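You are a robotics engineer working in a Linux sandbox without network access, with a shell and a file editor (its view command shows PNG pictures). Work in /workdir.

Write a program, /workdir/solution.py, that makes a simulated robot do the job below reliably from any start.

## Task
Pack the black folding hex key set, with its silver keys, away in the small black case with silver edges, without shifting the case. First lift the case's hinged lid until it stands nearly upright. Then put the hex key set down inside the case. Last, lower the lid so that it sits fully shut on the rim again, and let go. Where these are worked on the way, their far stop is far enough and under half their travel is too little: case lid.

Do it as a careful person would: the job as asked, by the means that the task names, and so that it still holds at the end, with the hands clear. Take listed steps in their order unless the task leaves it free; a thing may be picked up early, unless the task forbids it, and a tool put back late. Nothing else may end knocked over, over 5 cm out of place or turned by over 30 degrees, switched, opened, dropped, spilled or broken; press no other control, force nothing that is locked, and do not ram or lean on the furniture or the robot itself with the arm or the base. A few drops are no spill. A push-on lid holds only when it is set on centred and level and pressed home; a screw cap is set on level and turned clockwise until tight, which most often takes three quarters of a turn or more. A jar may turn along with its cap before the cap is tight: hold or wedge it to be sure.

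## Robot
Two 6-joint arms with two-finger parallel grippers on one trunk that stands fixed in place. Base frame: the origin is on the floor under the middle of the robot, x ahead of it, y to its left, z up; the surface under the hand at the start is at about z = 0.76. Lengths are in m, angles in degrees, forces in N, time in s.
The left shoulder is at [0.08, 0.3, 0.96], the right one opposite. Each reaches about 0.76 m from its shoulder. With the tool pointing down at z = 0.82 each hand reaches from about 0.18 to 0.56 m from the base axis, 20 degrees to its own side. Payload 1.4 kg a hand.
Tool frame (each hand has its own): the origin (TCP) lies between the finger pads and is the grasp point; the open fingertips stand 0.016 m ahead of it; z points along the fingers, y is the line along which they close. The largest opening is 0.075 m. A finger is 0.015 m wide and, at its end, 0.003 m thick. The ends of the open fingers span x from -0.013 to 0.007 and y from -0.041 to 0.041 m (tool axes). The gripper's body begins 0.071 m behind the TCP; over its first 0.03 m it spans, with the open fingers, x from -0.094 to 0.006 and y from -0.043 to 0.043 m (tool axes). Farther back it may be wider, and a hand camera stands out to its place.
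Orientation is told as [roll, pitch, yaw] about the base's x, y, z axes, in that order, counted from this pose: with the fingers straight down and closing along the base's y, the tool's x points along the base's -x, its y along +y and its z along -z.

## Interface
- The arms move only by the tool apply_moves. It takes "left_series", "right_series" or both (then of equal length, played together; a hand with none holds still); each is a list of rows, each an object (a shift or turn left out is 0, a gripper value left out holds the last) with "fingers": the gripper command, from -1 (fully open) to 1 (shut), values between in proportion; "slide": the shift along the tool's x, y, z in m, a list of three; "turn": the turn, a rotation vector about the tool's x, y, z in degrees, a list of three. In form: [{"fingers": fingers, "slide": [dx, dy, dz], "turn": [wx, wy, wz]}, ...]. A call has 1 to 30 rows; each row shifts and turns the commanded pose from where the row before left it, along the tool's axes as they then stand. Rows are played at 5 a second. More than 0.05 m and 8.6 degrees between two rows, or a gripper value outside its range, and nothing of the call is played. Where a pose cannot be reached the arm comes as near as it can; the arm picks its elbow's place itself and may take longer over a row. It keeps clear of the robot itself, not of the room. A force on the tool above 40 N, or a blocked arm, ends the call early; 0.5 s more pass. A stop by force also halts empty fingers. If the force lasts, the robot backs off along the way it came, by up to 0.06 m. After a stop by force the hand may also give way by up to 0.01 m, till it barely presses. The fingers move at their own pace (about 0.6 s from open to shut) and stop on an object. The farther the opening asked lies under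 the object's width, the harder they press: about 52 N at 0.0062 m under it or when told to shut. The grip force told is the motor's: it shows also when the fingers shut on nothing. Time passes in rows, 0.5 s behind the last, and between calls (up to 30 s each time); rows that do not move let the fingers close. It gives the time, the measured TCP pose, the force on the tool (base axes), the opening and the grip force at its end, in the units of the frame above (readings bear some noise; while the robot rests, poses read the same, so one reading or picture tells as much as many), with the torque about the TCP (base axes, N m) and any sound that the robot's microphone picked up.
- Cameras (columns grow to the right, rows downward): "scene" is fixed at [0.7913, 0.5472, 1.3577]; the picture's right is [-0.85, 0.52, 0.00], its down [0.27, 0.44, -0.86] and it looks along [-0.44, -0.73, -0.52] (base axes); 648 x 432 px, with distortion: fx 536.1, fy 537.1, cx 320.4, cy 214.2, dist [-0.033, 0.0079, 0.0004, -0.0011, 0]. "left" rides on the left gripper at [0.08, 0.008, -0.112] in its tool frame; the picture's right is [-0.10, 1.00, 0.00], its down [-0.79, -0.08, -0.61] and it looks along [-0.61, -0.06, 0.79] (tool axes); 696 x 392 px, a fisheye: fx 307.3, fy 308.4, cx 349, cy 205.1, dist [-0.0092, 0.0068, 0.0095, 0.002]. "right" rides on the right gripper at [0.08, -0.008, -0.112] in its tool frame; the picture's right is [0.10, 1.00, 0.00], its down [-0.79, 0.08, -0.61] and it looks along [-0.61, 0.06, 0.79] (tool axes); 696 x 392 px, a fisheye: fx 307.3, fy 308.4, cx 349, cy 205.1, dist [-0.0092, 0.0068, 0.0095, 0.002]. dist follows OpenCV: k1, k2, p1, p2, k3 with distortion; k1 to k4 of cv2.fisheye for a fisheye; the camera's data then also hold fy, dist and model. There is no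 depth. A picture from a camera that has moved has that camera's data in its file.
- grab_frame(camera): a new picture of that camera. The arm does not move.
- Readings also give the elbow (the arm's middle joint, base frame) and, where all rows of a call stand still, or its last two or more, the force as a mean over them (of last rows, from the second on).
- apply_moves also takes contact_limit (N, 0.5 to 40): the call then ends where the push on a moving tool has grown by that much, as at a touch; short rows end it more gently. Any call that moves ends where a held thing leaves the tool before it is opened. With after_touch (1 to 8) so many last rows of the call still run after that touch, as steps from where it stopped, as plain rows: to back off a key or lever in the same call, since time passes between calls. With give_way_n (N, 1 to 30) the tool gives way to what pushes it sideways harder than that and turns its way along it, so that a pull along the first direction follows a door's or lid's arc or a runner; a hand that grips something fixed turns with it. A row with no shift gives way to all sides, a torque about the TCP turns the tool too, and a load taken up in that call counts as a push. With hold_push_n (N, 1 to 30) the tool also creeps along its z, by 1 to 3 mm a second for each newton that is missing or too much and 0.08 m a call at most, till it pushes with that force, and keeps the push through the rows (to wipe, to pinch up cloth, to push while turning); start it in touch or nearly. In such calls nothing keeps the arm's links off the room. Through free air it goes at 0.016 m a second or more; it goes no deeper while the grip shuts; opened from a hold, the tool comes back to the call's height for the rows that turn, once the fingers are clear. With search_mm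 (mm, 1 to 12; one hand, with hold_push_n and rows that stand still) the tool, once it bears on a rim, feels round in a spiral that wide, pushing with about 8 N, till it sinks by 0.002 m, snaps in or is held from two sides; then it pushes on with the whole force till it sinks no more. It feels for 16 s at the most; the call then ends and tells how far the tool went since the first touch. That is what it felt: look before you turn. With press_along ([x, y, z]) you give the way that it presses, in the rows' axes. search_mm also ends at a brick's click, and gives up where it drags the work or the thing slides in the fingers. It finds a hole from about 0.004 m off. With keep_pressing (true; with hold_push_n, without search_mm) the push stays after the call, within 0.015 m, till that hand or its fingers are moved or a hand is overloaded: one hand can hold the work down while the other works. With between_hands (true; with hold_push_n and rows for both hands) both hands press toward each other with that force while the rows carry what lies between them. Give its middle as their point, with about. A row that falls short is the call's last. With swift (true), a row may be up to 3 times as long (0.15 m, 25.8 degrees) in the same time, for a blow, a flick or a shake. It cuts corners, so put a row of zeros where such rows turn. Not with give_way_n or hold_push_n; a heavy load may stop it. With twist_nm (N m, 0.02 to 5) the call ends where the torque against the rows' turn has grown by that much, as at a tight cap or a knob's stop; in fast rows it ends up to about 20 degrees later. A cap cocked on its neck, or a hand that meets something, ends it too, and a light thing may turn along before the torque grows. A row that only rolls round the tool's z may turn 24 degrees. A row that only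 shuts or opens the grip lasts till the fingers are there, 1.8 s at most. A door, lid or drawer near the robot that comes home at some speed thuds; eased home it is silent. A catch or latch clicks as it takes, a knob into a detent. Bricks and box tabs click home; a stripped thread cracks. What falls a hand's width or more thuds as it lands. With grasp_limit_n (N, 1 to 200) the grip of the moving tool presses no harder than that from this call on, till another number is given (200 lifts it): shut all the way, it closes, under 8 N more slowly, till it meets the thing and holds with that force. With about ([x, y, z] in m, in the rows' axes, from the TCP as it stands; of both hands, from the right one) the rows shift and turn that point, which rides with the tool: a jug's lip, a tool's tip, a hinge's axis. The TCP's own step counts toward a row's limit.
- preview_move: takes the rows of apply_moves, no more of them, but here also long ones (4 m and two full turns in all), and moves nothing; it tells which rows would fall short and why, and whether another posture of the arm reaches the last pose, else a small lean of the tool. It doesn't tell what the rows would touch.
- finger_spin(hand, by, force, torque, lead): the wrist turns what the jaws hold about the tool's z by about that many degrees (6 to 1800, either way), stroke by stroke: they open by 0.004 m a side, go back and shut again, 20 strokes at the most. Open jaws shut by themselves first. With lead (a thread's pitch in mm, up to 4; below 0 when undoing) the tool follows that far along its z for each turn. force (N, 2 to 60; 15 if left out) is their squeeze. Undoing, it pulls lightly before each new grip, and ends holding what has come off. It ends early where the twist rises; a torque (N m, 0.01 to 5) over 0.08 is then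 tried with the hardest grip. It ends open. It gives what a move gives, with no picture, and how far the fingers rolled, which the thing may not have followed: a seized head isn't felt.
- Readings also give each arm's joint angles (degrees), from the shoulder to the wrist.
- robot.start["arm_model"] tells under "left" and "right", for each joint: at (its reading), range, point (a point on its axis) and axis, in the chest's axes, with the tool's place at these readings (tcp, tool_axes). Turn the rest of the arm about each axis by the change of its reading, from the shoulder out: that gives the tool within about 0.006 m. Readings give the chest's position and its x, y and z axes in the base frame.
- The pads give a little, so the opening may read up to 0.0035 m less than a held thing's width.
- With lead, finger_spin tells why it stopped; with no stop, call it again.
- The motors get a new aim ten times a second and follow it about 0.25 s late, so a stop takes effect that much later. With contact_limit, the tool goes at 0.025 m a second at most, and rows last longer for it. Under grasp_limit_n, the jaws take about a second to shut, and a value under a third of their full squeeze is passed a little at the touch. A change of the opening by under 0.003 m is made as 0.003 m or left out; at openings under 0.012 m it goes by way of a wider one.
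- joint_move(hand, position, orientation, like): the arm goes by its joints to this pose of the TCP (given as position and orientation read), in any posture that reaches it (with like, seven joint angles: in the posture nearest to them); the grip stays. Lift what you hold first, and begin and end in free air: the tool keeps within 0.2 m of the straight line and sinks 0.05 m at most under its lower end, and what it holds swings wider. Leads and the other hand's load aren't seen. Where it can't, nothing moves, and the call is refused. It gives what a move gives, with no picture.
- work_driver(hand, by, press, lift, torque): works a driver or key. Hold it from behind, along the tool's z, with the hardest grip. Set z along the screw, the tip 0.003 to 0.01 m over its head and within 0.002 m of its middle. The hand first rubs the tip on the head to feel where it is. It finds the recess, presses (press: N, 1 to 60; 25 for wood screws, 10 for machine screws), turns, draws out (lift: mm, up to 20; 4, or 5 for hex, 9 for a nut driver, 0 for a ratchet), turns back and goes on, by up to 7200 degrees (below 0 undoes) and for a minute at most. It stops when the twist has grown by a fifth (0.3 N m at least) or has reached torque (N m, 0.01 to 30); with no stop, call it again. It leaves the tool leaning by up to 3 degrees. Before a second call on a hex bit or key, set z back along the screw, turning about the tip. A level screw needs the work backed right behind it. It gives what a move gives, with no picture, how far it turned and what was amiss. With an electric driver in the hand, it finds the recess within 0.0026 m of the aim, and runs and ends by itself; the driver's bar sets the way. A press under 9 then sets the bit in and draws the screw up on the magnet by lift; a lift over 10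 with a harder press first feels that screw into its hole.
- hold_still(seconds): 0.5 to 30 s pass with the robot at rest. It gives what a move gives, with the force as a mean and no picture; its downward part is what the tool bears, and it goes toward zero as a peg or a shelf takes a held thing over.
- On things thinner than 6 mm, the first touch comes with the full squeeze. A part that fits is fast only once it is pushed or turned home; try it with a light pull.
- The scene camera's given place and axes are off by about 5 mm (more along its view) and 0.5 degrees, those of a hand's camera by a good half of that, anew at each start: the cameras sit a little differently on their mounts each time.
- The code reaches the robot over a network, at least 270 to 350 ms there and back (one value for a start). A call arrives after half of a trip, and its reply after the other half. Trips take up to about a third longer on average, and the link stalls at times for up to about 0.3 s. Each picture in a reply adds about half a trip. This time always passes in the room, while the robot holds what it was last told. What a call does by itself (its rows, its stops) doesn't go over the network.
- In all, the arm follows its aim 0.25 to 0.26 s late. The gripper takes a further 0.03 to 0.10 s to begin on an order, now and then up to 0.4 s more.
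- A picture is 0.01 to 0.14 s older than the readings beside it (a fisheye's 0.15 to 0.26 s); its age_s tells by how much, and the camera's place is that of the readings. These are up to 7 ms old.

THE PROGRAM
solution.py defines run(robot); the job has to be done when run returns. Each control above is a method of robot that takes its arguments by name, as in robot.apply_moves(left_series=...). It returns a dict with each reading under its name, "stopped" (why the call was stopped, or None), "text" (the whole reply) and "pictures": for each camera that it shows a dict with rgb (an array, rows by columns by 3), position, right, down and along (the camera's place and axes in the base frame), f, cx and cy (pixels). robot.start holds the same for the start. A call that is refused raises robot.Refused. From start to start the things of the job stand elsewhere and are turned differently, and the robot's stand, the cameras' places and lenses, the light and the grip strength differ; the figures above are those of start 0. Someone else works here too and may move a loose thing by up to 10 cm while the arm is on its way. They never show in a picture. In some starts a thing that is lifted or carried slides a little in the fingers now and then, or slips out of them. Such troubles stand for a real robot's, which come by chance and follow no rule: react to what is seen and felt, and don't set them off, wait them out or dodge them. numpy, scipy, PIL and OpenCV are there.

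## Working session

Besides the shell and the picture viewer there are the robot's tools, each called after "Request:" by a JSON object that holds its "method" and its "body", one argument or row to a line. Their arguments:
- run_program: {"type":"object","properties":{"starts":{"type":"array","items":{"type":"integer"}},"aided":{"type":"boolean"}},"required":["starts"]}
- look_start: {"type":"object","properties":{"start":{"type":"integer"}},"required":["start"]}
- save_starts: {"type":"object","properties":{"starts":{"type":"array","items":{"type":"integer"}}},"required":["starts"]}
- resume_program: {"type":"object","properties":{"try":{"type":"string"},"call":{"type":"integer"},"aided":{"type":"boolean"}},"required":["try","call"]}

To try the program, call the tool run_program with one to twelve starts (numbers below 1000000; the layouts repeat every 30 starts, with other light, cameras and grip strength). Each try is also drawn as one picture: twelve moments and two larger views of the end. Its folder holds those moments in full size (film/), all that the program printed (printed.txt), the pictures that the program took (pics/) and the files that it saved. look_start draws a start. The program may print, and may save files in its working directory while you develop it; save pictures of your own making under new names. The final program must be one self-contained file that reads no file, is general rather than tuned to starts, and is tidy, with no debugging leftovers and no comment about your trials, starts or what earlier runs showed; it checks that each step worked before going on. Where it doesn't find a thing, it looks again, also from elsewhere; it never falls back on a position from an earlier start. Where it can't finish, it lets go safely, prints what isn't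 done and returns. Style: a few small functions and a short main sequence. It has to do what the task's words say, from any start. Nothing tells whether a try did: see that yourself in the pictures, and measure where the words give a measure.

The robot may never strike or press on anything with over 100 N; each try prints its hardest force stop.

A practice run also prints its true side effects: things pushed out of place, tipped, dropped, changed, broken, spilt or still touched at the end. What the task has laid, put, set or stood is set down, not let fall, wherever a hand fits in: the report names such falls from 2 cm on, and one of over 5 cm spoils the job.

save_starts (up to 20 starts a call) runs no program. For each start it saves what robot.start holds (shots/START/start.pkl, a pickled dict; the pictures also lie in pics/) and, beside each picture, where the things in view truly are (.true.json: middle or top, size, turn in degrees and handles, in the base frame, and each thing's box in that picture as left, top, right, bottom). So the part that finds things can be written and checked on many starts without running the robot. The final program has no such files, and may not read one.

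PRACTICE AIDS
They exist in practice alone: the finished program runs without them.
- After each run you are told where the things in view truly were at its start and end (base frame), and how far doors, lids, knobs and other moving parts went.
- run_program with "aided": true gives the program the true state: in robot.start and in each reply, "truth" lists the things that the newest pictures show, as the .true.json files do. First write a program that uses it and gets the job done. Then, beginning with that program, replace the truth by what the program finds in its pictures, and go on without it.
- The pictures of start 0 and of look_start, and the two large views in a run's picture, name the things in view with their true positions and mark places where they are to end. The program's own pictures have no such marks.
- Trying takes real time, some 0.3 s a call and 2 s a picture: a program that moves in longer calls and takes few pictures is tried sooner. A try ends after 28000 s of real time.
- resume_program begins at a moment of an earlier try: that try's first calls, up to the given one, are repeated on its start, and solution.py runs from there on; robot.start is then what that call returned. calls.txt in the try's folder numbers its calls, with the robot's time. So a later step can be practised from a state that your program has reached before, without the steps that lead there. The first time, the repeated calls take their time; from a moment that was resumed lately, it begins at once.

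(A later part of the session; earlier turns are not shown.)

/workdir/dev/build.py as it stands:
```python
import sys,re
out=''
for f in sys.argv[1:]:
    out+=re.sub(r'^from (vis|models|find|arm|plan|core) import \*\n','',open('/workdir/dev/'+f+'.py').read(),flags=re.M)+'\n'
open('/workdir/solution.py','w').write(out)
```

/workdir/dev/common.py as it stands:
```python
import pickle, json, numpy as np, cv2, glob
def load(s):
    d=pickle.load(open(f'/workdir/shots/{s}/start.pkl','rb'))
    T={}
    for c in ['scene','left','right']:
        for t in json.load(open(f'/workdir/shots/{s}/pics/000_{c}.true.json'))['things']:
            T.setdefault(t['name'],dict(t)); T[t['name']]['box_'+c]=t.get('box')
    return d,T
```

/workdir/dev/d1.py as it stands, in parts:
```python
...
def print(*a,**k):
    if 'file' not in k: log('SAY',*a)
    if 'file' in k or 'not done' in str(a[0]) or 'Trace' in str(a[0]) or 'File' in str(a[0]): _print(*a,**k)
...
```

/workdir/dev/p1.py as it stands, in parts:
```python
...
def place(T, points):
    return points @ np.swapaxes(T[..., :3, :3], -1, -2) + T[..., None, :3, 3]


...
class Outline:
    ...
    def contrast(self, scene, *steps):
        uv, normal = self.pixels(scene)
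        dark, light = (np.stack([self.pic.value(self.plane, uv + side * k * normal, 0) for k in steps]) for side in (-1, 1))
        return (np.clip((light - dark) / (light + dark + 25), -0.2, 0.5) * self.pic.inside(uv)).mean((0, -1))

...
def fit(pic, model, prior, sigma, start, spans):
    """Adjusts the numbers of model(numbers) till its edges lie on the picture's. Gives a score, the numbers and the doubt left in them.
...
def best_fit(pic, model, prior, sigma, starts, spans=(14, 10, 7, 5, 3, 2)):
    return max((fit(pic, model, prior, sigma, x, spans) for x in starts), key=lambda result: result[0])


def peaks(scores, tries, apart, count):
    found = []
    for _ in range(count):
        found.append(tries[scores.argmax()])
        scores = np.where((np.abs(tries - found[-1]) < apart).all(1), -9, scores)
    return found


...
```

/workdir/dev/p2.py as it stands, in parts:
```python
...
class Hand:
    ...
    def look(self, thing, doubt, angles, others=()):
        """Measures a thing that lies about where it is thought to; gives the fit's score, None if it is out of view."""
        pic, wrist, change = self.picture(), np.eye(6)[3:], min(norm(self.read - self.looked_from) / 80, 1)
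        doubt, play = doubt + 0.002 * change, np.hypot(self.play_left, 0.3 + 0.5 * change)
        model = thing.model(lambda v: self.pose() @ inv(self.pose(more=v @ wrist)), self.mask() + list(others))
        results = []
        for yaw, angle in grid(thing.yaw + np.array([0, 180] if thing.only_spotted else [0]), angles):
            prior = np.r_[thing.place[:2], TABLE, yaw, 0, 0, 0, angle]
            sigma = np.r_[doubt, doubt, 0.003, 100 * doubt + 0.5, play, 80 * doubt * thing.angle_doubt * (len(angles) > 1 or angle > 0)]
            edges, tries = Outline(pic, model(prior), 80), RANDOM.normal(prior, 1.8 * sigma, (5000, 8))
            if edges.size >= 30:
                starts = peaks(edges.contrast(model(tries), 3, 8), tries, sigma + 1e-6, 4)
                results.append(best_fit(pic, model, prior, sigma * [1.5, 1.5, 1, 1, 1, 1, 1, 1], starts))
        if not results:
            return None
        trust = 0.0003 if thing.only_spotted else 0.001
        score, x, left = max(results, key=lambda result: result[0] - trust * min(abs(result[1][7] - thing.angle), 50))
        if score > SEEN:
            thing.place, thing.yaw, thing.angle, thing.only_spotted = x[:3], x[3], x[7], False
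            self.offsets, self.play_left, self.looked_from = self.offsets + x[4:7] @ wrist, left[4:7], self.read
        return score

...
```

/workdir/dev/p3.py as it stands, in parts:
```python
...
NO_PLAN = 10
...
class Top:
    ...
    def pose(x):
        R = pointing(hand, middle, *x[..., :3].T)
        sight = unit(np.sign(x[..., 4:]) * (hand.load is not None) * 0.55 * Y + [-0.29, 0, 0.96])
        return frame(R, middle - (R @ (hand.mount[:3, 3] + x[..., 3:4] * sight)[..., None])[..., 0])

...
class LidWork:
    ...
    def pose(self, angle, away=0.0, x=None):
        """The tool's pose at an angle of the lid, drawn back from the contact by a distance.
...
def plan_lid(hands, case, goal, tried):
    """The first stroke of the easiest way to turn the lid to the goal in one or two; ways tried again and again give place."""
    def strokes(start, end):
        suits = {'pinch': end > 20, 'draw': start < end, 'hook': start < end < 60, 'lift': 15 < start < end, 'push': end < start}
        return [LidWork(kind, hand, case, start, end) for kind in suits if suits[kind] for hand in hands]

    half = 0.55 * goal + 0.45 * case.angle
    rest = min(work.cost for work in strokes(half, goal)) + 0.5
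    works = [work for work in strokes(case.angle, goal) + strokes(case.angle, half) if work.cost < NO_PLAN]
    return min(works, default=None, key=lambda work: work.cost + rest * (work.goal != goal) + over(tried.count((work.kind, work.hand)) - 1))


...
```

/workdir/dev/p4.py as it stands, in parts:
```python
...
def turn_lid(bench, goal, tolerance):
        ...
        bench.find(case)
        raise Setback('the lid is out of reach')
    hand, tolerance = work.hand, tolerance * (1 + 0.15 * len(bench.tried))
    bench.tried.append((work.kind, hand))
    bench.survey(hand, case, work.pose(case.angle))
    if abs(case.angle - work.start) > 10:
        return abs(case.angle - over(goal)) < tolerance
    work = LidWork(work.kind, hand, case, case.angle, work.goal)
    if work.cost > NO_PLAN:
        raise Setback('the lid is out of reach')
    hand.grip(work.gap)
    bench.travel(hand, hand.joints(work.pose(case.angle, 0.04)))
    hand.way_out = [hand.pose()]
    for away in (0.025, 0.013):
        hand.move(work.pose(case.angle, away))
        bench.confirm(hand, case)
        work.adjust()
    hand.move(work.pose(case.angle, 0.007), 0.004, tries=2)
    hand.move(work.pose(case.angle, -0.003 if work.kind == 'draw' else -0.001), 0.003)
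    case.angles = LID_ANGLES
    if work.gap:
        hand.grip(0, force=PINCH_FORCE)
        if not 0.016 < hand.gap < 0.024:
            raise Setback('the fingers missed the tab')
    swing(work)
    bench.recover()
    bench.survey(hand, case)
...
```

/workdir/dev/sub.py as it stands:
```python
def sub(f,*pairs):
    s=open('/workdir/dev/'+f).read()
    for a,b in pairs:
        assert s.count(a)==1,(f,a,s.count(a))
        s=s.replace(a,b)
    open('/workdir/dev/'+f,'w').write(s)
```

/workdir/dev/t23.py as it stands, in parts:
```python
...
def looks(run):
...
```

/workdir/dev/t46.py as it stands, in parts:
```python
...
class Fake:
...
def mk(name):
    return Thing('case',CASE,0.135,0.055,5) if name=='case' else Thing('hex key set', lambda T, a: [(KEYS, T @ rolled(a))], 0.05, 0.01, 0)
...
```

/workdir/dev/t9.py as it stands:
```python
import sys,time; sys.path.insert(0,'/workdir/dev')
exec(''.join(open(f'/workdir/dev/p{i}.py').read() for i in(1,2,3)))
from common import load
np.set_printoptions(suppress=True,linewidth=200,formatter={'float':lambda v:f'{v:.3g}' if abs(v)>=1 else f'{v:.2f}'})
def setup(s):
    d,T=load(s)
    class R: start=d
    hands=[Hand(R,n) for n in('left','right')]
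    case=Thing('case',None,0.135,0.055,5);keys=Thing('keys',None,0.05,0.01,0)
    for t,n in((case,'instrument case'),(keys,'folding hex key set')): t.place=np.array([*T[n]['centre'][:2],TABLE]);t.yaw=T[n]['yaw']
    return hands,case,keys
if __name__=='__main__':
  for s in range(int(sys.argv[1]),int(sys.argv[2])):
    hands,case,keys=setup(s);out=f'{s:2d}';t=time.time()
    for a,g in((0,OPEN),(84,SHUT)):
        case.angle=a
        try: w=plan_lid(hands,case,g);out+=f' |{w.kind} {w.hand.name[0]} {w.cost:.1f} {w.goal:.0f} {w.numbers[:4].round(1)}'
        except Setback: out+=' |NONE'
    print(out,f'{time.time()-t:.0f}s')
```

```bash
cd /workdir; cat dev/lg.sh; grep -v '  move' runs/033_start128/log.txt | cut -c1-190 | head -75; cat dev/t46.py
```

```text
#!/bin/bash
# lg.sh run from to [keep case]
if [ -z "$4" ]; then F='s/lid [0-9-]* case \[[^]]*\] y[0-9-]*//'; else F='s/ hex \[.*//'; fi
grep -v "search" $1/log.txt | awk -F'[][]' -v a=$2 -v b=$3 '$2>=a && $2<=b' | sed "$F" | cut -c1-${W:-150}
[3] search case 0 q0.95 [726.0 54.1 760.4 92.7 0.4 -0.1 0.0 0.0]
[4] search hex key set 0 q0.88 [553.5 -14.9 760.1 95.2 0.0 0.0 -0.0 0.0]
[5] plan draw left 8.0 86.0 [-6.0 -83.5 0.0 -0.0 1.0 7.3]
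[5] l grip 0.075 {} -> 0.0749 lid -0 case [0.0 0.0 0.0] y0 hex [-65.8 177.7 10.0] y2 t0
[6] l travel [-25.0 53.0 35.0 33.0 10.0 -1.0] [0.1 -0.7 1.4 -0.3 -0.2 -0.0] 
[8] l case 12 q0.87 [-1.1 2.7 -2.0 -0.4 -1.9 0.6 1.7 0.0] a0.0 lid -0 case [0.0 0.0 0.0] y0 hex [-65.8 177.7 10.0] y2 t0
[9] l grip 0.034 {} -> 0.0342 lid -0 case [0.0 0.0 0.0] y0 hex [-65.8 177.7 10.0] y2 t0
[12] l travel [-26.0 76.0 23.0 -16.0 21.0 -4.0] [0.3 -0.8 0.2 0.4 -0.5 0.2] 
[15] l case 3 q0.69 [4.9 2.1 0.9 0.2 -0.0 -0.4 0.3 0.0] a0.0 lid -0 case [0.0 0.0 0.0] y0 hex [-65.8 177.7 10.0] y2 t0
[18] l case 3 q0.51 [5.2 -1.7 -4.8 -0.0 -1.2 0.1 0.0 0.0] a0.0 lid -0 case [0.0 0.0 0.0] y0 hex [-65.8 177.7 10.0] y2 t0
[19] STOP stopped in row 30 (left hand): the arm was blocked (hand on something outside); the commanded pose is now the measured one
[19] SAY opening the lid: stopped in row 30 (left hand): the arm was blocked (hand on something outside); the commanded pose is now the measured one
[24] search case 0 q0.95 [726.7 54.2 760.4 92.7 0.4 -0.1 0.0 0.0]
[24] SAY opening the lid: the lid is out of reach
[24] plan draw right 9.4 86.0 [7.0 -83.7 0.0 -0.0 1.0 0.0]
[24] r grip 0.075 {} -> 0.0749 lid -0 case [0.0 0.0 0.0] y0 hex [-65.8 177.7 10.0] y2 t0
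[25] r travel [31.0 57.0 33.0 25.0 -5.0 -0.0] [-0.0 -0.5 -0.7 0.7 0.2 0.1] 
[27] r case 12 q0.85 [-0.5 3.7 -0.9 0.3 -5.2 -0.8 -2.8 0.0] a0.0 lid -0 case [0.0 0.0 0.0] y0 hex [-65.8 177.7 10.0] y2 t0
[27] SAY opening the lid: the lid is out of reach
[27] plan draw left 9.9 86.0 [-6.6 -83.8 0.0 0.2 1.0 0.0]
[28] l grip 0.075 {} -> 0.0749 lid -0 case [0.0 0.0 0.0] y0 hex [-65.8 177.7 10.0] y2 t0
[30] l travel [-24.0 54.0 35.0 35.0 10.0 -4.0] [0.1 -0.3 0.4 0.2 -0.3 0.2] 
[32] l case 12 q0.90 [1.1 -0.8 -1.1 -1.5 1.1 0.4 0.0 0.0] a0.0 lid -0 case [0.0 0.0 0.0] y0 hex [-65.8 177.7 10.0] y2 t0
[33] l grip 0.034 {} -> 0.0346 lid -0 case [0.0 0.0 0.0] y0 hex [-65.8 177.7 10.0] y2 t0
[36] l travel [-26.0 76.0 24.0 -16.0 20.0 -4.0] [0.2 -0.8 -0.0 0.2 -0.1 0.0] 
[39] l case 3 q0.67 [2.0 1.6 0.8 0.4 -0.1 -0.4 -0.3 0.0] a0.0 lid -0 case [0.0 0.0 0.0] y0 hex [-65.8 177.7 10.0] y2 t0
[42] l case 3 q0.58 [6.1 -2.2 -4.7 0.0 -1.1 0.0 0.2 0.0] a0.0 lid -0 case [0.0 0.0 0.0] y0 hex [-65.8 177.7 10.0] y2 t0
[43] STOP stopped in row 30 (left hand): the arm was blocked (hand on something outside); the commanded pose is now the measured one
[43] SAY opening the lid: stopped in row 30 (left hand): the arm was blocked (hand on something outside); the commanded pose is now the measured one
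[48] search case 0 q0.95 [727.7 53.8 760.4 92.6 0.4 -0.1 0.0 0.0]
[48] SAY opening the lid: the lid is out of reach
[49] search case 0 q0.95 [727.0 54.7 760.5 452.7 0.4 -0.1 -0.0 0.0]
[49] SAY opening the lid: the lid is out of reach
[50] search case 0 q0.95 [727.1 54.9 760.5 92.7 0.4 -0.1 -0.0 0.0]
[50] SAY opening the lid: the lid is out of reach
[51] search case 0 q0.95 [727.1 55.1 760.5 92.7 0.4 -0.1 -0.0 0.0]
[51] SAY opening the lid: the lid is out of reach
[51] plan draw left 10.0 86.0 [-8.0 -83.9 0.0 0.0 1.0 0.0]
[52] l grip 0.075 {} -> 0.0749 lid -0 case [-0.1 -1.0 0.0] y0 hex [-65.7 178.7 10.0] y2 t0
[53] l travel [-24.0 54.0 34.0 35.0 8.0 -3.0] [0.1 -0.7 0.6 -0.2 -0.4 0.3] 
[55] l case 12 q0.87 [0.6 1.2 -0.4 -1.2 1.0 0.3 0.0 0.0] a0.0 lid -0 case [-0.1 -1.0 0.0] y0 hex [-65.7 178.7 10.0] y2 t0
[56] l grip 0.034 {} -> 0.0346 lid -0 case [-0.1 -1.0 0.0] y0 hex [-65.7 178.7 10.0] y2 t0
[59] l travel [-26.0 75.0 24.0 -15.0 21.0 -5.0] [0.1 -0.8 0.5 -0.1 -0.2 0.2] 
[62] l case 3 q0.64 [0.6 3.5 0.5 0.2 -0.1 -0.2 -0.4 0.0] a0.0 lid -0 case [-0.1 -1.0 0.0] y0 hex [-65.7 178.7 10.0] y2 t0
[65] l case 3 q0.66 [0.9 3.1 0.1 -0.0 -0.1 0.0 -0.2 0.0] a0.0 lid -0 case [-0.1 -1.0 0.0] y0 hex [-65.7 178.7 10.0] y2 t0
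[69] l grip 0 {'force': 4.5} -> 0.0198 lid -0 case [0.9 -1.1 0.0] y0 hex [-66.7 178.7 10.0] y2 t0
[89] l grip 0.034 {} -> 0.0338 lid 76 case [3.5 9.8 0.0] y-4 hex [-80.9 162.6 10.0] y6 t0
[93] l travel [-12.0 40.0 51.0 31.0 -16.0 2.0] [0.2 -1.0 0.3 -0.2 0.1 -0.1] 
[95] l case 12 q0.73 [-11.7 -2.2 0.0 -3.0 -0.1 1.2 -0.1 -5.3] a78.7 lid 76 case [3.5 9.8 0.0] y-4 hex [-80.9 162.6 10.0] y6 t0
[95] plan draw right 3.6 86.0 [0.4 -78.4 0.0 0.3 1.0 9.0]
[95] r grip 0.075 {} -> 0.0749 lid 76 case [3.5 9.8 0.0] y-4 hex [-80.9 162.6 10.0] y6 t0
[97] r travel [24.0 51.0 36.0 36.0 11.0 3.0] [-0.0 -0.5 -0.9 1.5 -0.4 -0.1] 
[99] r case 12 q0.87 [1.4 0.7 -1.3 0.6 0.0 -1.0 -0.2 -3.1] a80.9 lid 76 case [3.5 9.8 0.0] y-4 hex [-80.9 162.6 10.0] y6 t0
[100] r grip 0.034 {} -> 0.0338 lid 76 case [3.5 9.8 0.0] y-4 hex [-80.9 162.6 10.0] y6 t0
[103] r travel [34.0 57.0 44.0 -8.0 -32.0 10.0] [0.1 -0.3 -0.4 0.2 -0.0 -0.0] 
[106] r case 3 out of view lid 76 case [3.5 9.8 0.0] y-4 hex [-80.9 162.6 10.0] y6 t0
[109] r case 3 q0.89 [0.4 -1.3 -0.4 0.0 -0.2 0.0 0.2 0.1] a81.0 lid 76 case [3.5 9.8 0.0] y-4 hex [-80.9 162.6 10.0] y6 t0
[112] r grip 0 {'force': 4.5} -> 0.0198 lid 76 case [4.5 9.8 0.0] y-4 hex [-81.9 162.6 10.0] y6 t0
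[114] r grip 0.034 {} -> 0.0338 lid 78 case [3.5 9.8 0.0] y-4 hex [-80.9 162.6 10.0] y6 t0
[118] r travel [26.0 48.0 41.0 33.0 7.0 1.0] [0.0 -0.9 -0.3 0.1 -0.2 -0.0] 
[120] r case 12 q0.88 [1.1 -0.8 -1.1 0.0 0.2 -0.1 -0.0 -1.3] a82.7 lid 78 case [3.5 9.8 0.0] y-4 hex [-80.9 162.6 10.0] y6 t0
[120] pickplan left 41.9 [-32.7 36.7 -0.5 -6.1 0.0 14.8 49.1 -14.3 9.6 -3.7]
[122] regrasp 46.4 left [3.7 36.9 -0.4 -1.5 0.0 6.8 -13.3 175.6]
[123] l grip 0.075 {} -> 0.0749 lid 78 case [3.5 9.8 0.0] y-4 hex [-80.9 162.6 10.0] y6 t0
[124] l travel [-26.0 53.0 36.0 58.0 -20.0 41.0] [0.1 -0.7 1.1 -0.7 0.3 -0.3] 
[126] l hex  12 q0.69 [1.0 -5.0 -0.6 -0.8 -0.1 -0.0 -0.2 0.0] a0.0 lid 78 case [3.5 9.8 0.0] y-4 hex [-80.9 162.6 10.0] y6 t0
[126] pickplan left 45.7 [-17.5 35.9 -0.4 -10.7 0.0 17.2 49.8 -11.8 16.3 -2.9]
[127] l grip 0.0457125910026164 {} -> 0.0461 lid 78 case [3.5 9.8 0.0] y-4 hex [-80.9 162.6 10.0] y6 t0
[128] l travel [-27.0 52.0 53.0 33.0 -26.0 54.0] [0.2 0.4 -0.6 0.9 0.5 -0.2] 
[130] l hex  3 q0.63 [-0.8 0.9 1.7 0.2 0.4 0.2 0.2 0.0] a0.0 lid 78 case [3.5 9.8 0.0] y-4 hex [-80.9 162.6 10.0] y6 t0
[134] l hex  3 q0.60 [0.4 0.3 1.5 0.1 0.2 0.0 0.0 0.0] a0.0 lid 78 case [3.5 9.8 0.0] y-4 hex [-80.9 162.6 10.0] y6 t0
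[137] l hex  3 q0.59 [0.2 0.7 0.4 -0.0 0.0 0.1 0.0 0.0] a0.0 lid 78 case [3.5 9.8 0.0] y-4 hex [-80.9 162.6 10.0] y6 t0
[139] l grip 0 {} -> 0.0317 lid 78 case [3.5 9.8 0.0] y-4 hex [-81.8 160.6 11.0] y6 t1
[144] l load q0.44 [1.6 0.2 4.4 -0.1 0.2 -0.1]  lid 78 case [3.5 9.8 0.0] y-4 hex [-41.2 180.3 51.0] y6 t2
[144] placing [12.1 49.4 -13.9 13.1 -4.3] low 122 mid [13.1 -4.3 165.5]
# survey looks: score of the right and the reversed way round
from t23 import *
import copy
class Fake:
    def __init__(s,d,n): s.d,s.n=d,n
    def hold_still(s,**k): return None
    def grab_frame(s,**k): return {'pictures':{s.n:s.d}}
Hand.check=lambda s,r:None
def mk(name):
    return Thing('case',CASE,0.135,0.055,5) if name=='case' else Thing('hex key set', lambda T, a: [(KEYS, T @ rolled(a))], 0.05, 0.01, 0)
def hid(others): return [([slab(HIDDEN,h,0.004)],T) for h,T in zip(((0,RIM),(RIM,LID_TOP)),others)]
if __name__=='__main__':
 for run in sys.argv[1:]:
    out=[]
    for r,d,h in looks(run):
        name,p,yaw,a=r['thing'];T=r['truth']
        if r['doubt']<0.01 or not r['score'] or r['score']<SEEN or not hasattr(h,'play_left'): continue
        t=T.get('instrument case' if name=='case' else 'folding hex key set')
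        if not t or name=='case' and abs(T['case lid']['now'])>3 or name!='case' and t['tilt']>10: continue
        if abs((yaw-t['yaw']+180)%360-180)>90: yaw+=180;flag='!'
        else: flag=''
        h.robot=Fake(d,h.name);sc=[]
        for f in (0,180):
            th=mk(name);th.place,th.yaw,th.angle=p,yaw+f,0;sc.append(copy.copy(h).look(th,0.012,[0],hid(r['others'])) or 0)
        out.append(f"{name[0]}{flag}{sc[0]:.2f}/{sc[0]-sc[1]:+.2f}")
    print(run[8:],*out[:9],flush=True)
```

```bash
cd /workdir; cat dev/vw.py; python3 dev/vw.py runs/033_start128 '^\[(15|18|39|42|62|65)\] l case'; cat dev/t23.py | head -30
```

```text
# vw.py run tag... : tiles of views.png whose log lines match (by order of tiles)
import sys,re,cv2,numpy as np
run=sys.argv[1];v=cv2.imread(run+'/views.png');tiles=[v[r:r+320,c:c+320] for r in range(0,v.shape[0],320) for c in range(0,1920,320)]
L=[l for l in open(run+'/log.txt') if re.search(r' q[\d.]+ \[',l)]
sel=[t for t,l in zip(tiles,L) if any(re.search(p,l) for p in sys.argv[2:])][:18]
while len(sel)%6: sel.append(sel[0]*0)
cv2.imwrite('/workdir/viz/a.png',np.vstack([np.hstack(sel[i:i+6]) for i in range(0,len(sel),6)]))
# true camera poses of looks -> errs.pkl
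from t9 import *
import pickle,glob,json,os
CASE=lambda T,a:[(BODY,T),(LID,T@hinged(a))]
def looks(run):
    pics={}
    for f in glob.glob(run+'/pics/*.json'):
        j=json.load(open(f));pics[tuple(np.round(j['position'],4))+tuple(np.round(j['along'],3))]=f[:-5]+'.png'
    for r in pickle.load(open(run+'/looks.pkl','rb')):
        d=r['data'];key=np.r_[d['position'],d['along']];k=min(pics,key=lambda k:norm(np.array(k)-key))
        d=dict(d,rgb=cv2.imread(pics[k])[:,:,::-1].copy());h=Hand.__new__(Hand);vars(h).update(r['hand'])
        for a in('load',):
            if getattr(h,a) is not None and np.ndim(getattr(h,a))==0: setattr(h,a,None)
        yield r,d,h
if __name__=='__main__':
  for run in sys.argv[1:]:
    out=[]
    for r,d,h in looks(run):
        T=r['truth']
        if r['thing'][0]!='case' or 'instrument case' not in T: continue
        c=T['instrument case'];P=frame(rot(Z,c['yaw']),[*c['centre'][:2],TABLE]);a=T['case lid']['now']
        pic=Picture(d);G=to_pose(h.root,h.read+getattr(h,'offsets',0));h.offsets=np.zeros(6);F=h.pose();pic.pose=F@h.mount;tw=getattr(h,'twist',G[:3,:3]@F[:3,:3].T)
        # x: error of tool (shift, turn about tcp), yaw, lid
        def model(x): return CASE(inv(shift(x[...,:3])@about(rot(x[...,3:6]),F[:3,3]))@P@frame(rot(Z,x[...,6])),a+x[...,7])+h.mask()
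        starts=[np.r_[0,0,0,turn_of(tw),0,0],np.r_[(G-F)[:3,3]+P[:3,3]-r['after'][0],turn_of(tw),0,0]]
        if out and out[-1]['name']==h.name: starts.append(out[-1]['x'])
        e=Outline(pic,model(starts[0]),150)
        if e.size<30: continue
        C=starts[0]+RANDOM.normal(size=(6000,8))*[.008,.008,.012,2,2,2,0,0]
        sc=e.contrast(model(C),2,6);starts+=list(C[np.argsort(-sc)[:5]])
```

View /workdir/viz/a.png

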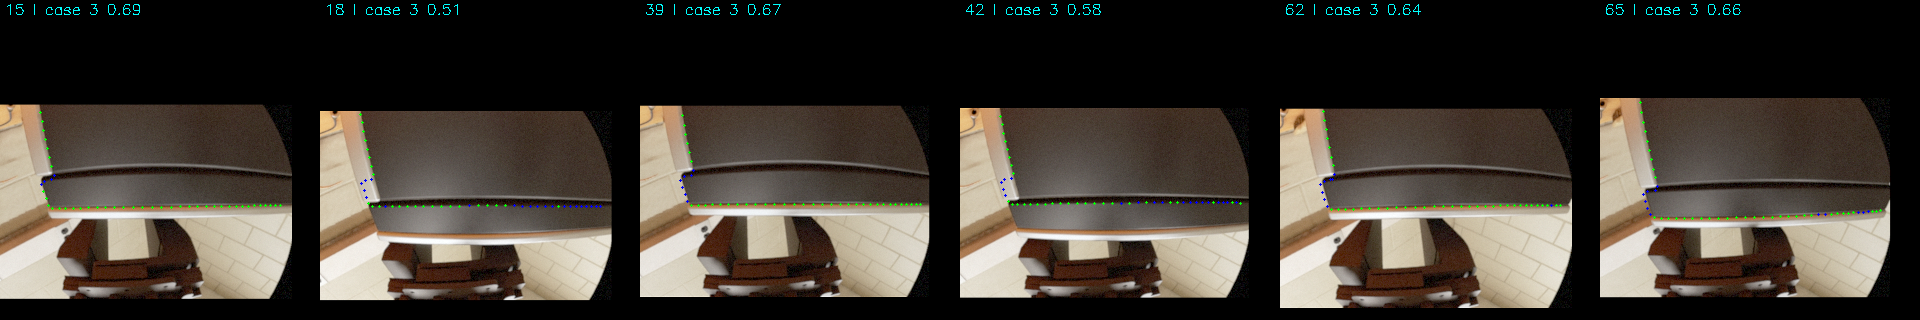

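```bash
cd /workdir/dev; export OMP_NUM_THREADS=1 OPENBLAS_NUM_THREADS=1
cat > t63.py <<'E'
from t46 import *
_fit=fit;R=[]
def fit2(pic,model,prior,sigma,start,spans):
    r=_fit(pic,model,prior,sigma,start,spans);R.append((r[0],r[1]-prior,start-prior,pic,model,prior,sigma));return r
import t9;t9.fit=fit2
for r,d,h in looks('../runs/033_start128'):
    if r['n'] not in(15,18,39,42,62,65): continue
    name,p,yaw,a=r['thing'];h.robot=Fake(d,h.name);th=mk(name);th.place,th.yaw,th.angle,th.only_spotted=p,yaw,a,False;R.clear()
    c=r['truth']['instrument case'];print(r['n'],'cam in case',place(inv(th.pose),(h.pose()@h.mount)[:3,3])*1e3,'prior-truth',(p[:2]-c['centre'][:2])*1e3,'play',h.play_left)
    copy.copy(h).look(th,r['doubt'],[a],[])
    for q,x,s,pic,model,prior,sigma in R: print(f'   {q:.2f}',(x*[1e3,1e3,1e3,1,1,1,1,1]).round(1),(s*[1e3,1e3,1e3,1,1,1,1,1]).round(1))
    for spans in((14,10,7,5,3,2),(30,20,14,10,7,5,3,2)):
        q,x,_=_fit(pic,model,prior,sigma,prior,spans);print(f' P {q:.2f}',((x-prior)*[1e3,1e3,1e3,1,1,1,1,1]).round(1))
E
python3 t63.py
```

```text
15 cam in case [[-19 86.6 74.4]] prior-truth [-3.08 -2.15] play [0.56 1.22 1.04]
   0.68 [4.5 2.2 1 0.20 0.00 -0.40 0.30 0.00] [-0.60 0.00 1.1 -1.9 -0.80 1 -1.7 0.00]
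   0.68 [4.5 2.2 1 0.20 0.00 -0.40 0.30 0.00] [4.1 4.9 1.9 -2.5 -0.60 -3.7 1.7 0.00]
   0.69 [4.5 2.2 1 0.20 0.00 -0.40 0.30 0.00] [8.8 -1.5 -0.30 0.40 0.40 -0.40 -1.2 0.00]
   0.68 [4.5 2.2 1 0.20 0.00 -0.40 0.30 0.00] [0.70 1.4 2.1 0.60 -0.70 2.4 0.20 0.00]
 P 0.21 [-0.50 -4.5 -1 0.00 -0.20 -0.20 0.10 0.00]
 P 0.69 [4.5 2.2 1 0.20 0.00 -0.40 0.30 0.00]
18 cam in case [[-18.7 83.6 61.4]] prior-truth [1.77 -0.06] play [0.62 0.97 0.70]
   0.44 [1.8 3.6 0.20 -0.30 0.00 0.60 0.20 0.00] [-3.4 4.1 -0.10 -0.20 -0.80 0.30 -0.60 0.00]
   0.48 [2.1 3.4 0.40 -0.20 0.00 0.50 0.20 0.00] [-4.7 4.5 4.4 0.50 -1.5 0.80 0.50 0.00]
   0.48 [2 3.4 0.40 -0.20 0.00 0.50 0.20 0.00] [1.9 3.2 1.5 0.40 -0.10 0.20 0.70 0.00]
   0.48 [2 3.4 0.40 -0.20 0.00 0.50 0.20 0.00] [3 5 -0.60 -2.9 0.40 -0.80 0.20 0.00]
 P 0.11 [0.60 0.00 -0.50 -0.20 -0.00 0.40 0.20 0.00]
 P 0.49 [2 3.4 0.40 -0.20 0.00 0.50 0.20 0.00]
39 cam in case [[-20.9 87.3 74.7]] prior-truth [-0.67 -1.94] play [0.42 0.75 0.64]
   0.67 [2.1 1.6 0.80 0.40 -0.10 -0.40 -0.30 0.00] [-1.3 0.00 0.80 -2.2 -0.70 0.90 -2.1 0.00]
   0.67 [2 1.6 0.80 0.40 -0.10 -0.40 -0.30 0.00] [1.8 -2.8 9.6 0.20 -1.7 0.10 -0.40 0.00]
   0.67 [2 1.6 0.80 0.40 -0.10 -0.40 -0.30 0.00] [1.9 1 3.2 1.2 -0.40 1.2 0.30 0.00]
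   0.67 [2 1.6 0.70 0.40 -0.10 -0.40 -0.30 0.00] [8.6 -4 5 0.30 -0.10 1.1 -0.20 0.00]
 P 0.68 [2.1 1.6 0.80 0.40 -0.00 -0.40 -0.30 0.00]
 P 0.62 [0.00 2.5 -0.00 0.20 -0.10 -0.30 -0.50 0.00]
42 cam in case [[-19.5 86.6 60.9]] prior-truth [1.33 -0.31] play [0.59 0.81 0.62]
   0.47 [0.70 2.2 -0.30 -0.20 -0.00 0.30 -0.00 0.00] [12.4 0.10 -2.4 0.80 2.2 0.10 -0.10 0.00]
   0.47 [0.70 2.2 -0.30 -0.20 -0.00 0.30 -0.00 0.00] [7.6 -1.4 6.1 1.6 0.00 -0.40 1 0.00]
   0.58 [0.60 2.1 0.10 0.10 -0.00 -0.10 -0.30 0.00] [2.5 2.8 1 -1.4 0.20 -0.70 0.40 0.00]
   0.48 [0.70 2.2 -0.40 -0.20 -0.00 0.30 -0.00 0.00] [8.4 -2.8 7.1 1.3 -0.00 1.2 0.90 0.00]
 P 0.58 [0.60 2.1 0.10 0.10 -0.00 -0.10 -0.30 0.00]
 P 0.47 [0.80 2.2 -0.30 -0.20 -0.00 0.30 0.00 0.00]
62 cam in case [[-21.1 94.2 73.8]] prior-truth [-1.26 -2.7] play [0.43 0.75 0.62]
   0.62 [0.20 3.8 0.30 0.20 -0.10 -0.20 -0.50 0.00] [0.40 3.4 1.4 -0.60 -0.40 -0.60 -0.60 0.00]
   0.62 [0.20 3.8 0.30 0.20 -0.10 -0.20 -0.50 0.00] [2.4 3.7 -1.7 1.7 0.50 0.80 -0.70 0.00]
   0.64 [0.60 3.5 0.50 0.20 -0.10 -0.30 -0.40 0.00] [2.8 4.2 4.5 2.7 -0.50 0.30 1.4 0.00]
   0.64 [0.60 3.5 0.50 0.20 -0.10 -0.20 -0.40 0.00] [19.8 -5.6 4 -2.4 1.1 0.30 -2 0.00]
 P 0.17 [-0.40 -0.00 0.10 0.20 -0.10 -0.30 -0.30 0.00]
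 P 0.62 [0.20 3.8 0.30 0.20 -0.10 -0.20 -0.50 0.00]
65 cam in case [[-22.1 91.3 63]] prior-truth [-0.66 0.84] play [0.59 0.82 0.60]
   0.65 [0.90 3.1 0.10 -0.00 -0.10 0.00 -0.20 0.00] [2.5 1.8 0.70 -0.40 0.10 0.00 -0.90 0.00]
   0.52 [1 3.2 -0.20 -0.20 -0.00 0.30 -0.00 0.00] [4.1 0.80 10.5 -0.70 -1.5 -0.20 1.4 0.00]
   0.66 [0.90 3.1 0.10 -0.00 -0.10 0.00 -0.20 0.00] [-2.6 5.7 -1 -1.2 -0.50 -0.80 -0.00 0.00]
   0.65 [0.90 3.1 0.10 -0.00 -0.10 0.00 -0.20 0.00] [2.2 2.6 0.90 1.1 -0.10 0.70 -0.10 0.00]
 P 0.15 [0.60 0.20 -0.20 0.00 -0.10 -0.10 -0.00 0.00]
 P 0.66 [0.90 3.1 0.10 -0.00 -0.10 0.00 -0.20 0.00]
```

```bash
cd /workdir/dev; export OMP_NUM_THREADS=1 OPENBLAS_NUM_THREADS=1
python3 - <<'E'
from sub import sub
sub('p1.py',('''    return max((fit(pic, model, prior, sigma, x, spans) for x in starts), key=lambda result: result[0])''',
'''    """The best of the fits from several starts; of two that are alike, the one nearer to what was expected."""
    results = [fit(pic, model, prior, sigma, x, spans) for x in starts]
    return max(results, key=lambda result: result[0] - 0.015 * norm((result[1] - prior) / np.add(sigma, 1e-9)) ** 2)'''))
sub('p2.py',('starts = peaks(edges.contrast(model(tries), 3, 8), tries, sigma + 1e-6, 4)','starts = [prior] + peaks(edges.contrast(model(tries), 3, 8), tries, sigma + 1e-6, 5)'))
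E
cat t56.py; python3 t56.py 26 | cut -c1-220 | tail -40
```

```text
exec(open('dev/t55.py').read().split('for kind in')[0])
for r in rows:
    if r['kind']=='draw' and r['st'][0][0]<5 and r['st'][-1][0]>20:
        s=np.array(r['st']);s[:,1:]-=s[0,1:]
        out=[]
        for a in (0.5,10,20,30,40,50,60,70,99):
            k=np.nonzero(s[:,0]<=a)[0][-1];out.append(f"{s[k,1]:3.0f},{s[k,2]:2.0f}")
        print(f"{r['run'][:3]}_{r['run'][9:]:>3} p{r['x'][1]:.0f}",' '.join(out),f"{s[-1,0]:.0f}")Traceback (most recent call last):
  File "/workdir/dev/t56.py", line 1, in <module>
    exec(open('dev/t55.py').read().split('for kind in')[0])
         ~~~~^^^^^^^^^^^^^^
FileNotFoundError: [Errno 2] No such file or directory: 'dev/t55.py'
```

```bash
cd /workdir; export OMP_NUM_THREADS=1 OPENBLAS_NUM_THREADS=1; python3 dev/t56.py 26 | cut -c1-220 | tail -40; cat dev/t55.py
```

```text
026_ 68 p-82   0, 0   4, 5   4, 4   4, 2   4, 2   4, 2   4, 3   4, 4   4, 4 64
026_ 69 p-43   0, 0  -1, 2  -2, 2  -2, 2  -2, 2  -2, 2  -2, 2  -3, 4  -4, 7 77
026_ 80 p-61  -1,-0  -1, 3  -1, 3  -1, 3  -1, 3  -1, 3  -3, 3  -3, 3  -3, 3 57
026_ 83 p-74   0, 0  -1, 4  -1, 4  -1, 4  -1, 4  -1, 4  -1, 4  -2, 4  -2, 4 64
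026_ 86 p-43  -0, 1   0, 3   0, 3   0, 2   0, 2   0, 2   0, 2   0, 3   0, 3 74
027_ 69 p-43   0, 0  -1, 2  -2, 2  -2, 3  -2, 3  -2, 2  -2, 3  -2, 5  -2, 6 72
027_ 70 p-46   0, 0  -1, 2  -1, 3  -1, 3  -1, 3  -1, 3  -1, 3  -1, 4  -1, 4 74
027_ 85 p-63   1, 0  -1, 3  -1, 2  -0, 2  -0, 2  -0, 2  -0, 2  -0, 3  -0, 3 80
027_ 88 p-63   0, 0  -3, 2  -4, 3  -5, 2  -4, 1  -6, 1  -7, 1  -7, 2  -7, 2 65
028_ 58 p-62   0, 0  -2, 3  -2, 3  -3, 2  -3, 2  -3, 2  -3, 2  -3, 2  -3, 2 51
028_ 62 p-62   1,-0   0, 1  -1, 2  -1, 2  -1, 2  -1, 2  -1, 2  -1, 2  -1, 4 78
028_ 88 p-63   0, 0  -4, 3  -6, 4  -6, 2  -7, 1  -7, 1  -7, 1  -7, 1  -7, 1 59
029_ 62 p-57   0, 0  -1, 2  -1, 2  -1, 2  -1, 1   1, 1   1, 1   1, 2   1, 2 65
029_ 78 p-45   0, 0   1, 4   1, 4   1, 4   2, 4   2, 4   3, 4   3, 4   3, 5 78
029_ 79 p-55   0, 0  -0, 1  -1, 0  -1, 0  -1,-0  -1,-0  -1,-0  -2, 0  -3, 1 75
030_ 58 p-59   0, 0  -3, 2  -4, 3  -4, 2  -5, 2  -5, 2  -5, 2  -5, 2  -5, 2 55
030_ 87 p-52   0, 0   1, 4   2, 4   3, 3   3, 3   3, 3   3, 3   2, 4   2, 4 71
032_100 p-43   0, 0  -1, 2  -2, 2  -2, 2  -2, 2  -2, 2  -2, 2  -2, 4  -1, 4 76
033_122 p-59   0, 0  -1, 2  -1, 0  -1, 1  -1, 1  -1, 1   1,-0   1,-0   1,-0 59
033_128 p-84   2, 3   4, 7   4, 6   4, 6   4, 6   4, 6   4, 7   4, 9   4,11 76
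033_129 p-39  -1,-0  -2, 2  -2, 2  -2, 2  -2, 2  -2, 2  -2, 2  -2, 2  -2, 2 56
033_130 p-41   1, 0  -1, 2  -1, 2  -1, 2  -1, 2  -1, 2  -1, 2  -1, 2  -1, 2 56
033_140 p-55   0, 0  -0, 3  -1, 2  -1, 2  -1, 2  -1, 2  -1, 2  -1, 2  -1, 2 61
033_143 p-75   0, 0  -1, 4  -2, 3  -2, 3  -2, 3  -2, 3  -2, 3  -2, 3  -2, 3 50
033_145 p-61   1, 0  -1, 4  -1, 3  -0, 2  -0, 1  -0, 1   1, 2   1, 2   1, 2 61
import glob,re,numpy as np,sys
rows=[]
for f in sorted(glob.glob('runs/0*/log.txt')):
    if int(f[5:8])<int(sys.argv[1]): continue
    L=open(f).read().split('\n');cur=None;st=None
    def close():
        if cur and cur['st'] and cur['touched']: rows.append(cur)
    for l in L:
        m=re.search(r'lid (-?\d+) case \[([^\]]*)\] y(-?\d+)',l)
        p=re.search(r'\] plan (\w+) (\w+) ([\d.]+) ([-\d.]+) \[([^\]]*)\]',l)
        if p or 'pickplan' in l:
            close();cur=None
        if p: cur=dict(run=f[5:-8],kind=p[1],cost=float(p[3]),goal=float(p[4]),x=np.array(p[5].split(),float),st=[],touched=False,say='')
        if m and cur: cur['st'].append([float(m[1]),*map(float,m[2].split()),float(m[3])])
        if cur and '  move' in l: cur['n']=cur.get('n',0)+1;cur['touched']=cur['n']>=4
        if cur and 'SAY' in l: cur['say']+=l.split(':')[-1][:14]
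    close()
for kind in sys.argv[2:]:
  print(kind)
  R=[r for r in rows if r['kind']==kind]
  for r in sorted(R,key=lambda r:r['x'][1]):
    s=np.array(r['st']);d=np.diff(s,axis=0);d=d[np.hypot(d[:,1],d[:,2])<25].sum(0)
    print(f"{r['run'][:3]}_{r['run'][9:]:>3} c{r['cost']:.1f} h{r['x'][0]:.0f} p{r['x'][1]:.0f} s{r['x'][3]:.1f} {s[0,0]:.0f}>{s[-1,0]:.0f}/{r['goal']:.0f} d{np.hypot(d[1],d[2]):.0f} y{d[4]:.0f} z{s[:,3].max():.0f}",end=' | ')
  print()
```

```bash
cd /workdir/dev; export OMP_NUM_THREADS=1 OPENBLAS_NUM_THREADS=1
python3 - <<'E'
from sub import sub
sub('p3.py',("if work.cost < NO_PLAN]","if work.cost < 1.5 * NO_PLAN]"))
sub('p4.py',("    if work.cost > NO_PLAN:","    if work.cost > 1.5 * NO_PLAN:"),
("-0.003 if work.kind == 'draw' else -0.001","-0.003 if work.kind == 'draw' and case.angle < 20 else -0.001"))
E
cd ..; python3 dev/build.py p1 p2 p3 p4 d1; python3 -c "import ast;ast.parse(open('solution.py').read())"; cat dev/rs.py | head -40
```

```text
# short summary of runs: strokes, messages, placing and end
import sys,re,subprocess
for f in sys.argv[1:]:
    s=subprocess.run(['python3','/workdir/dev/sl.py',f],capture_output=True,text=True).stdout.strip().split('\n')
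    print(s[0],'|'.join(x.strip() for x in s[1:-1]));L=open(f+'/log.txt').read().split('\n');pl=''
    for i,l in enumerate(L):
        if 'placing' in l: pl=l
        if re.search('SAY (?!opening|shutting)|REFUSED|TEXT|regrasp',l): print('   ',l[:130])
        if 'grip 0.039' in l:
            b=re.search('lid .*',L[i-1]);a=re.search('lid .*',l);print('   ',pl,'\n       before',b and b[0],'\n       after ',a and a[0])
    print('   ',s[-1])
```

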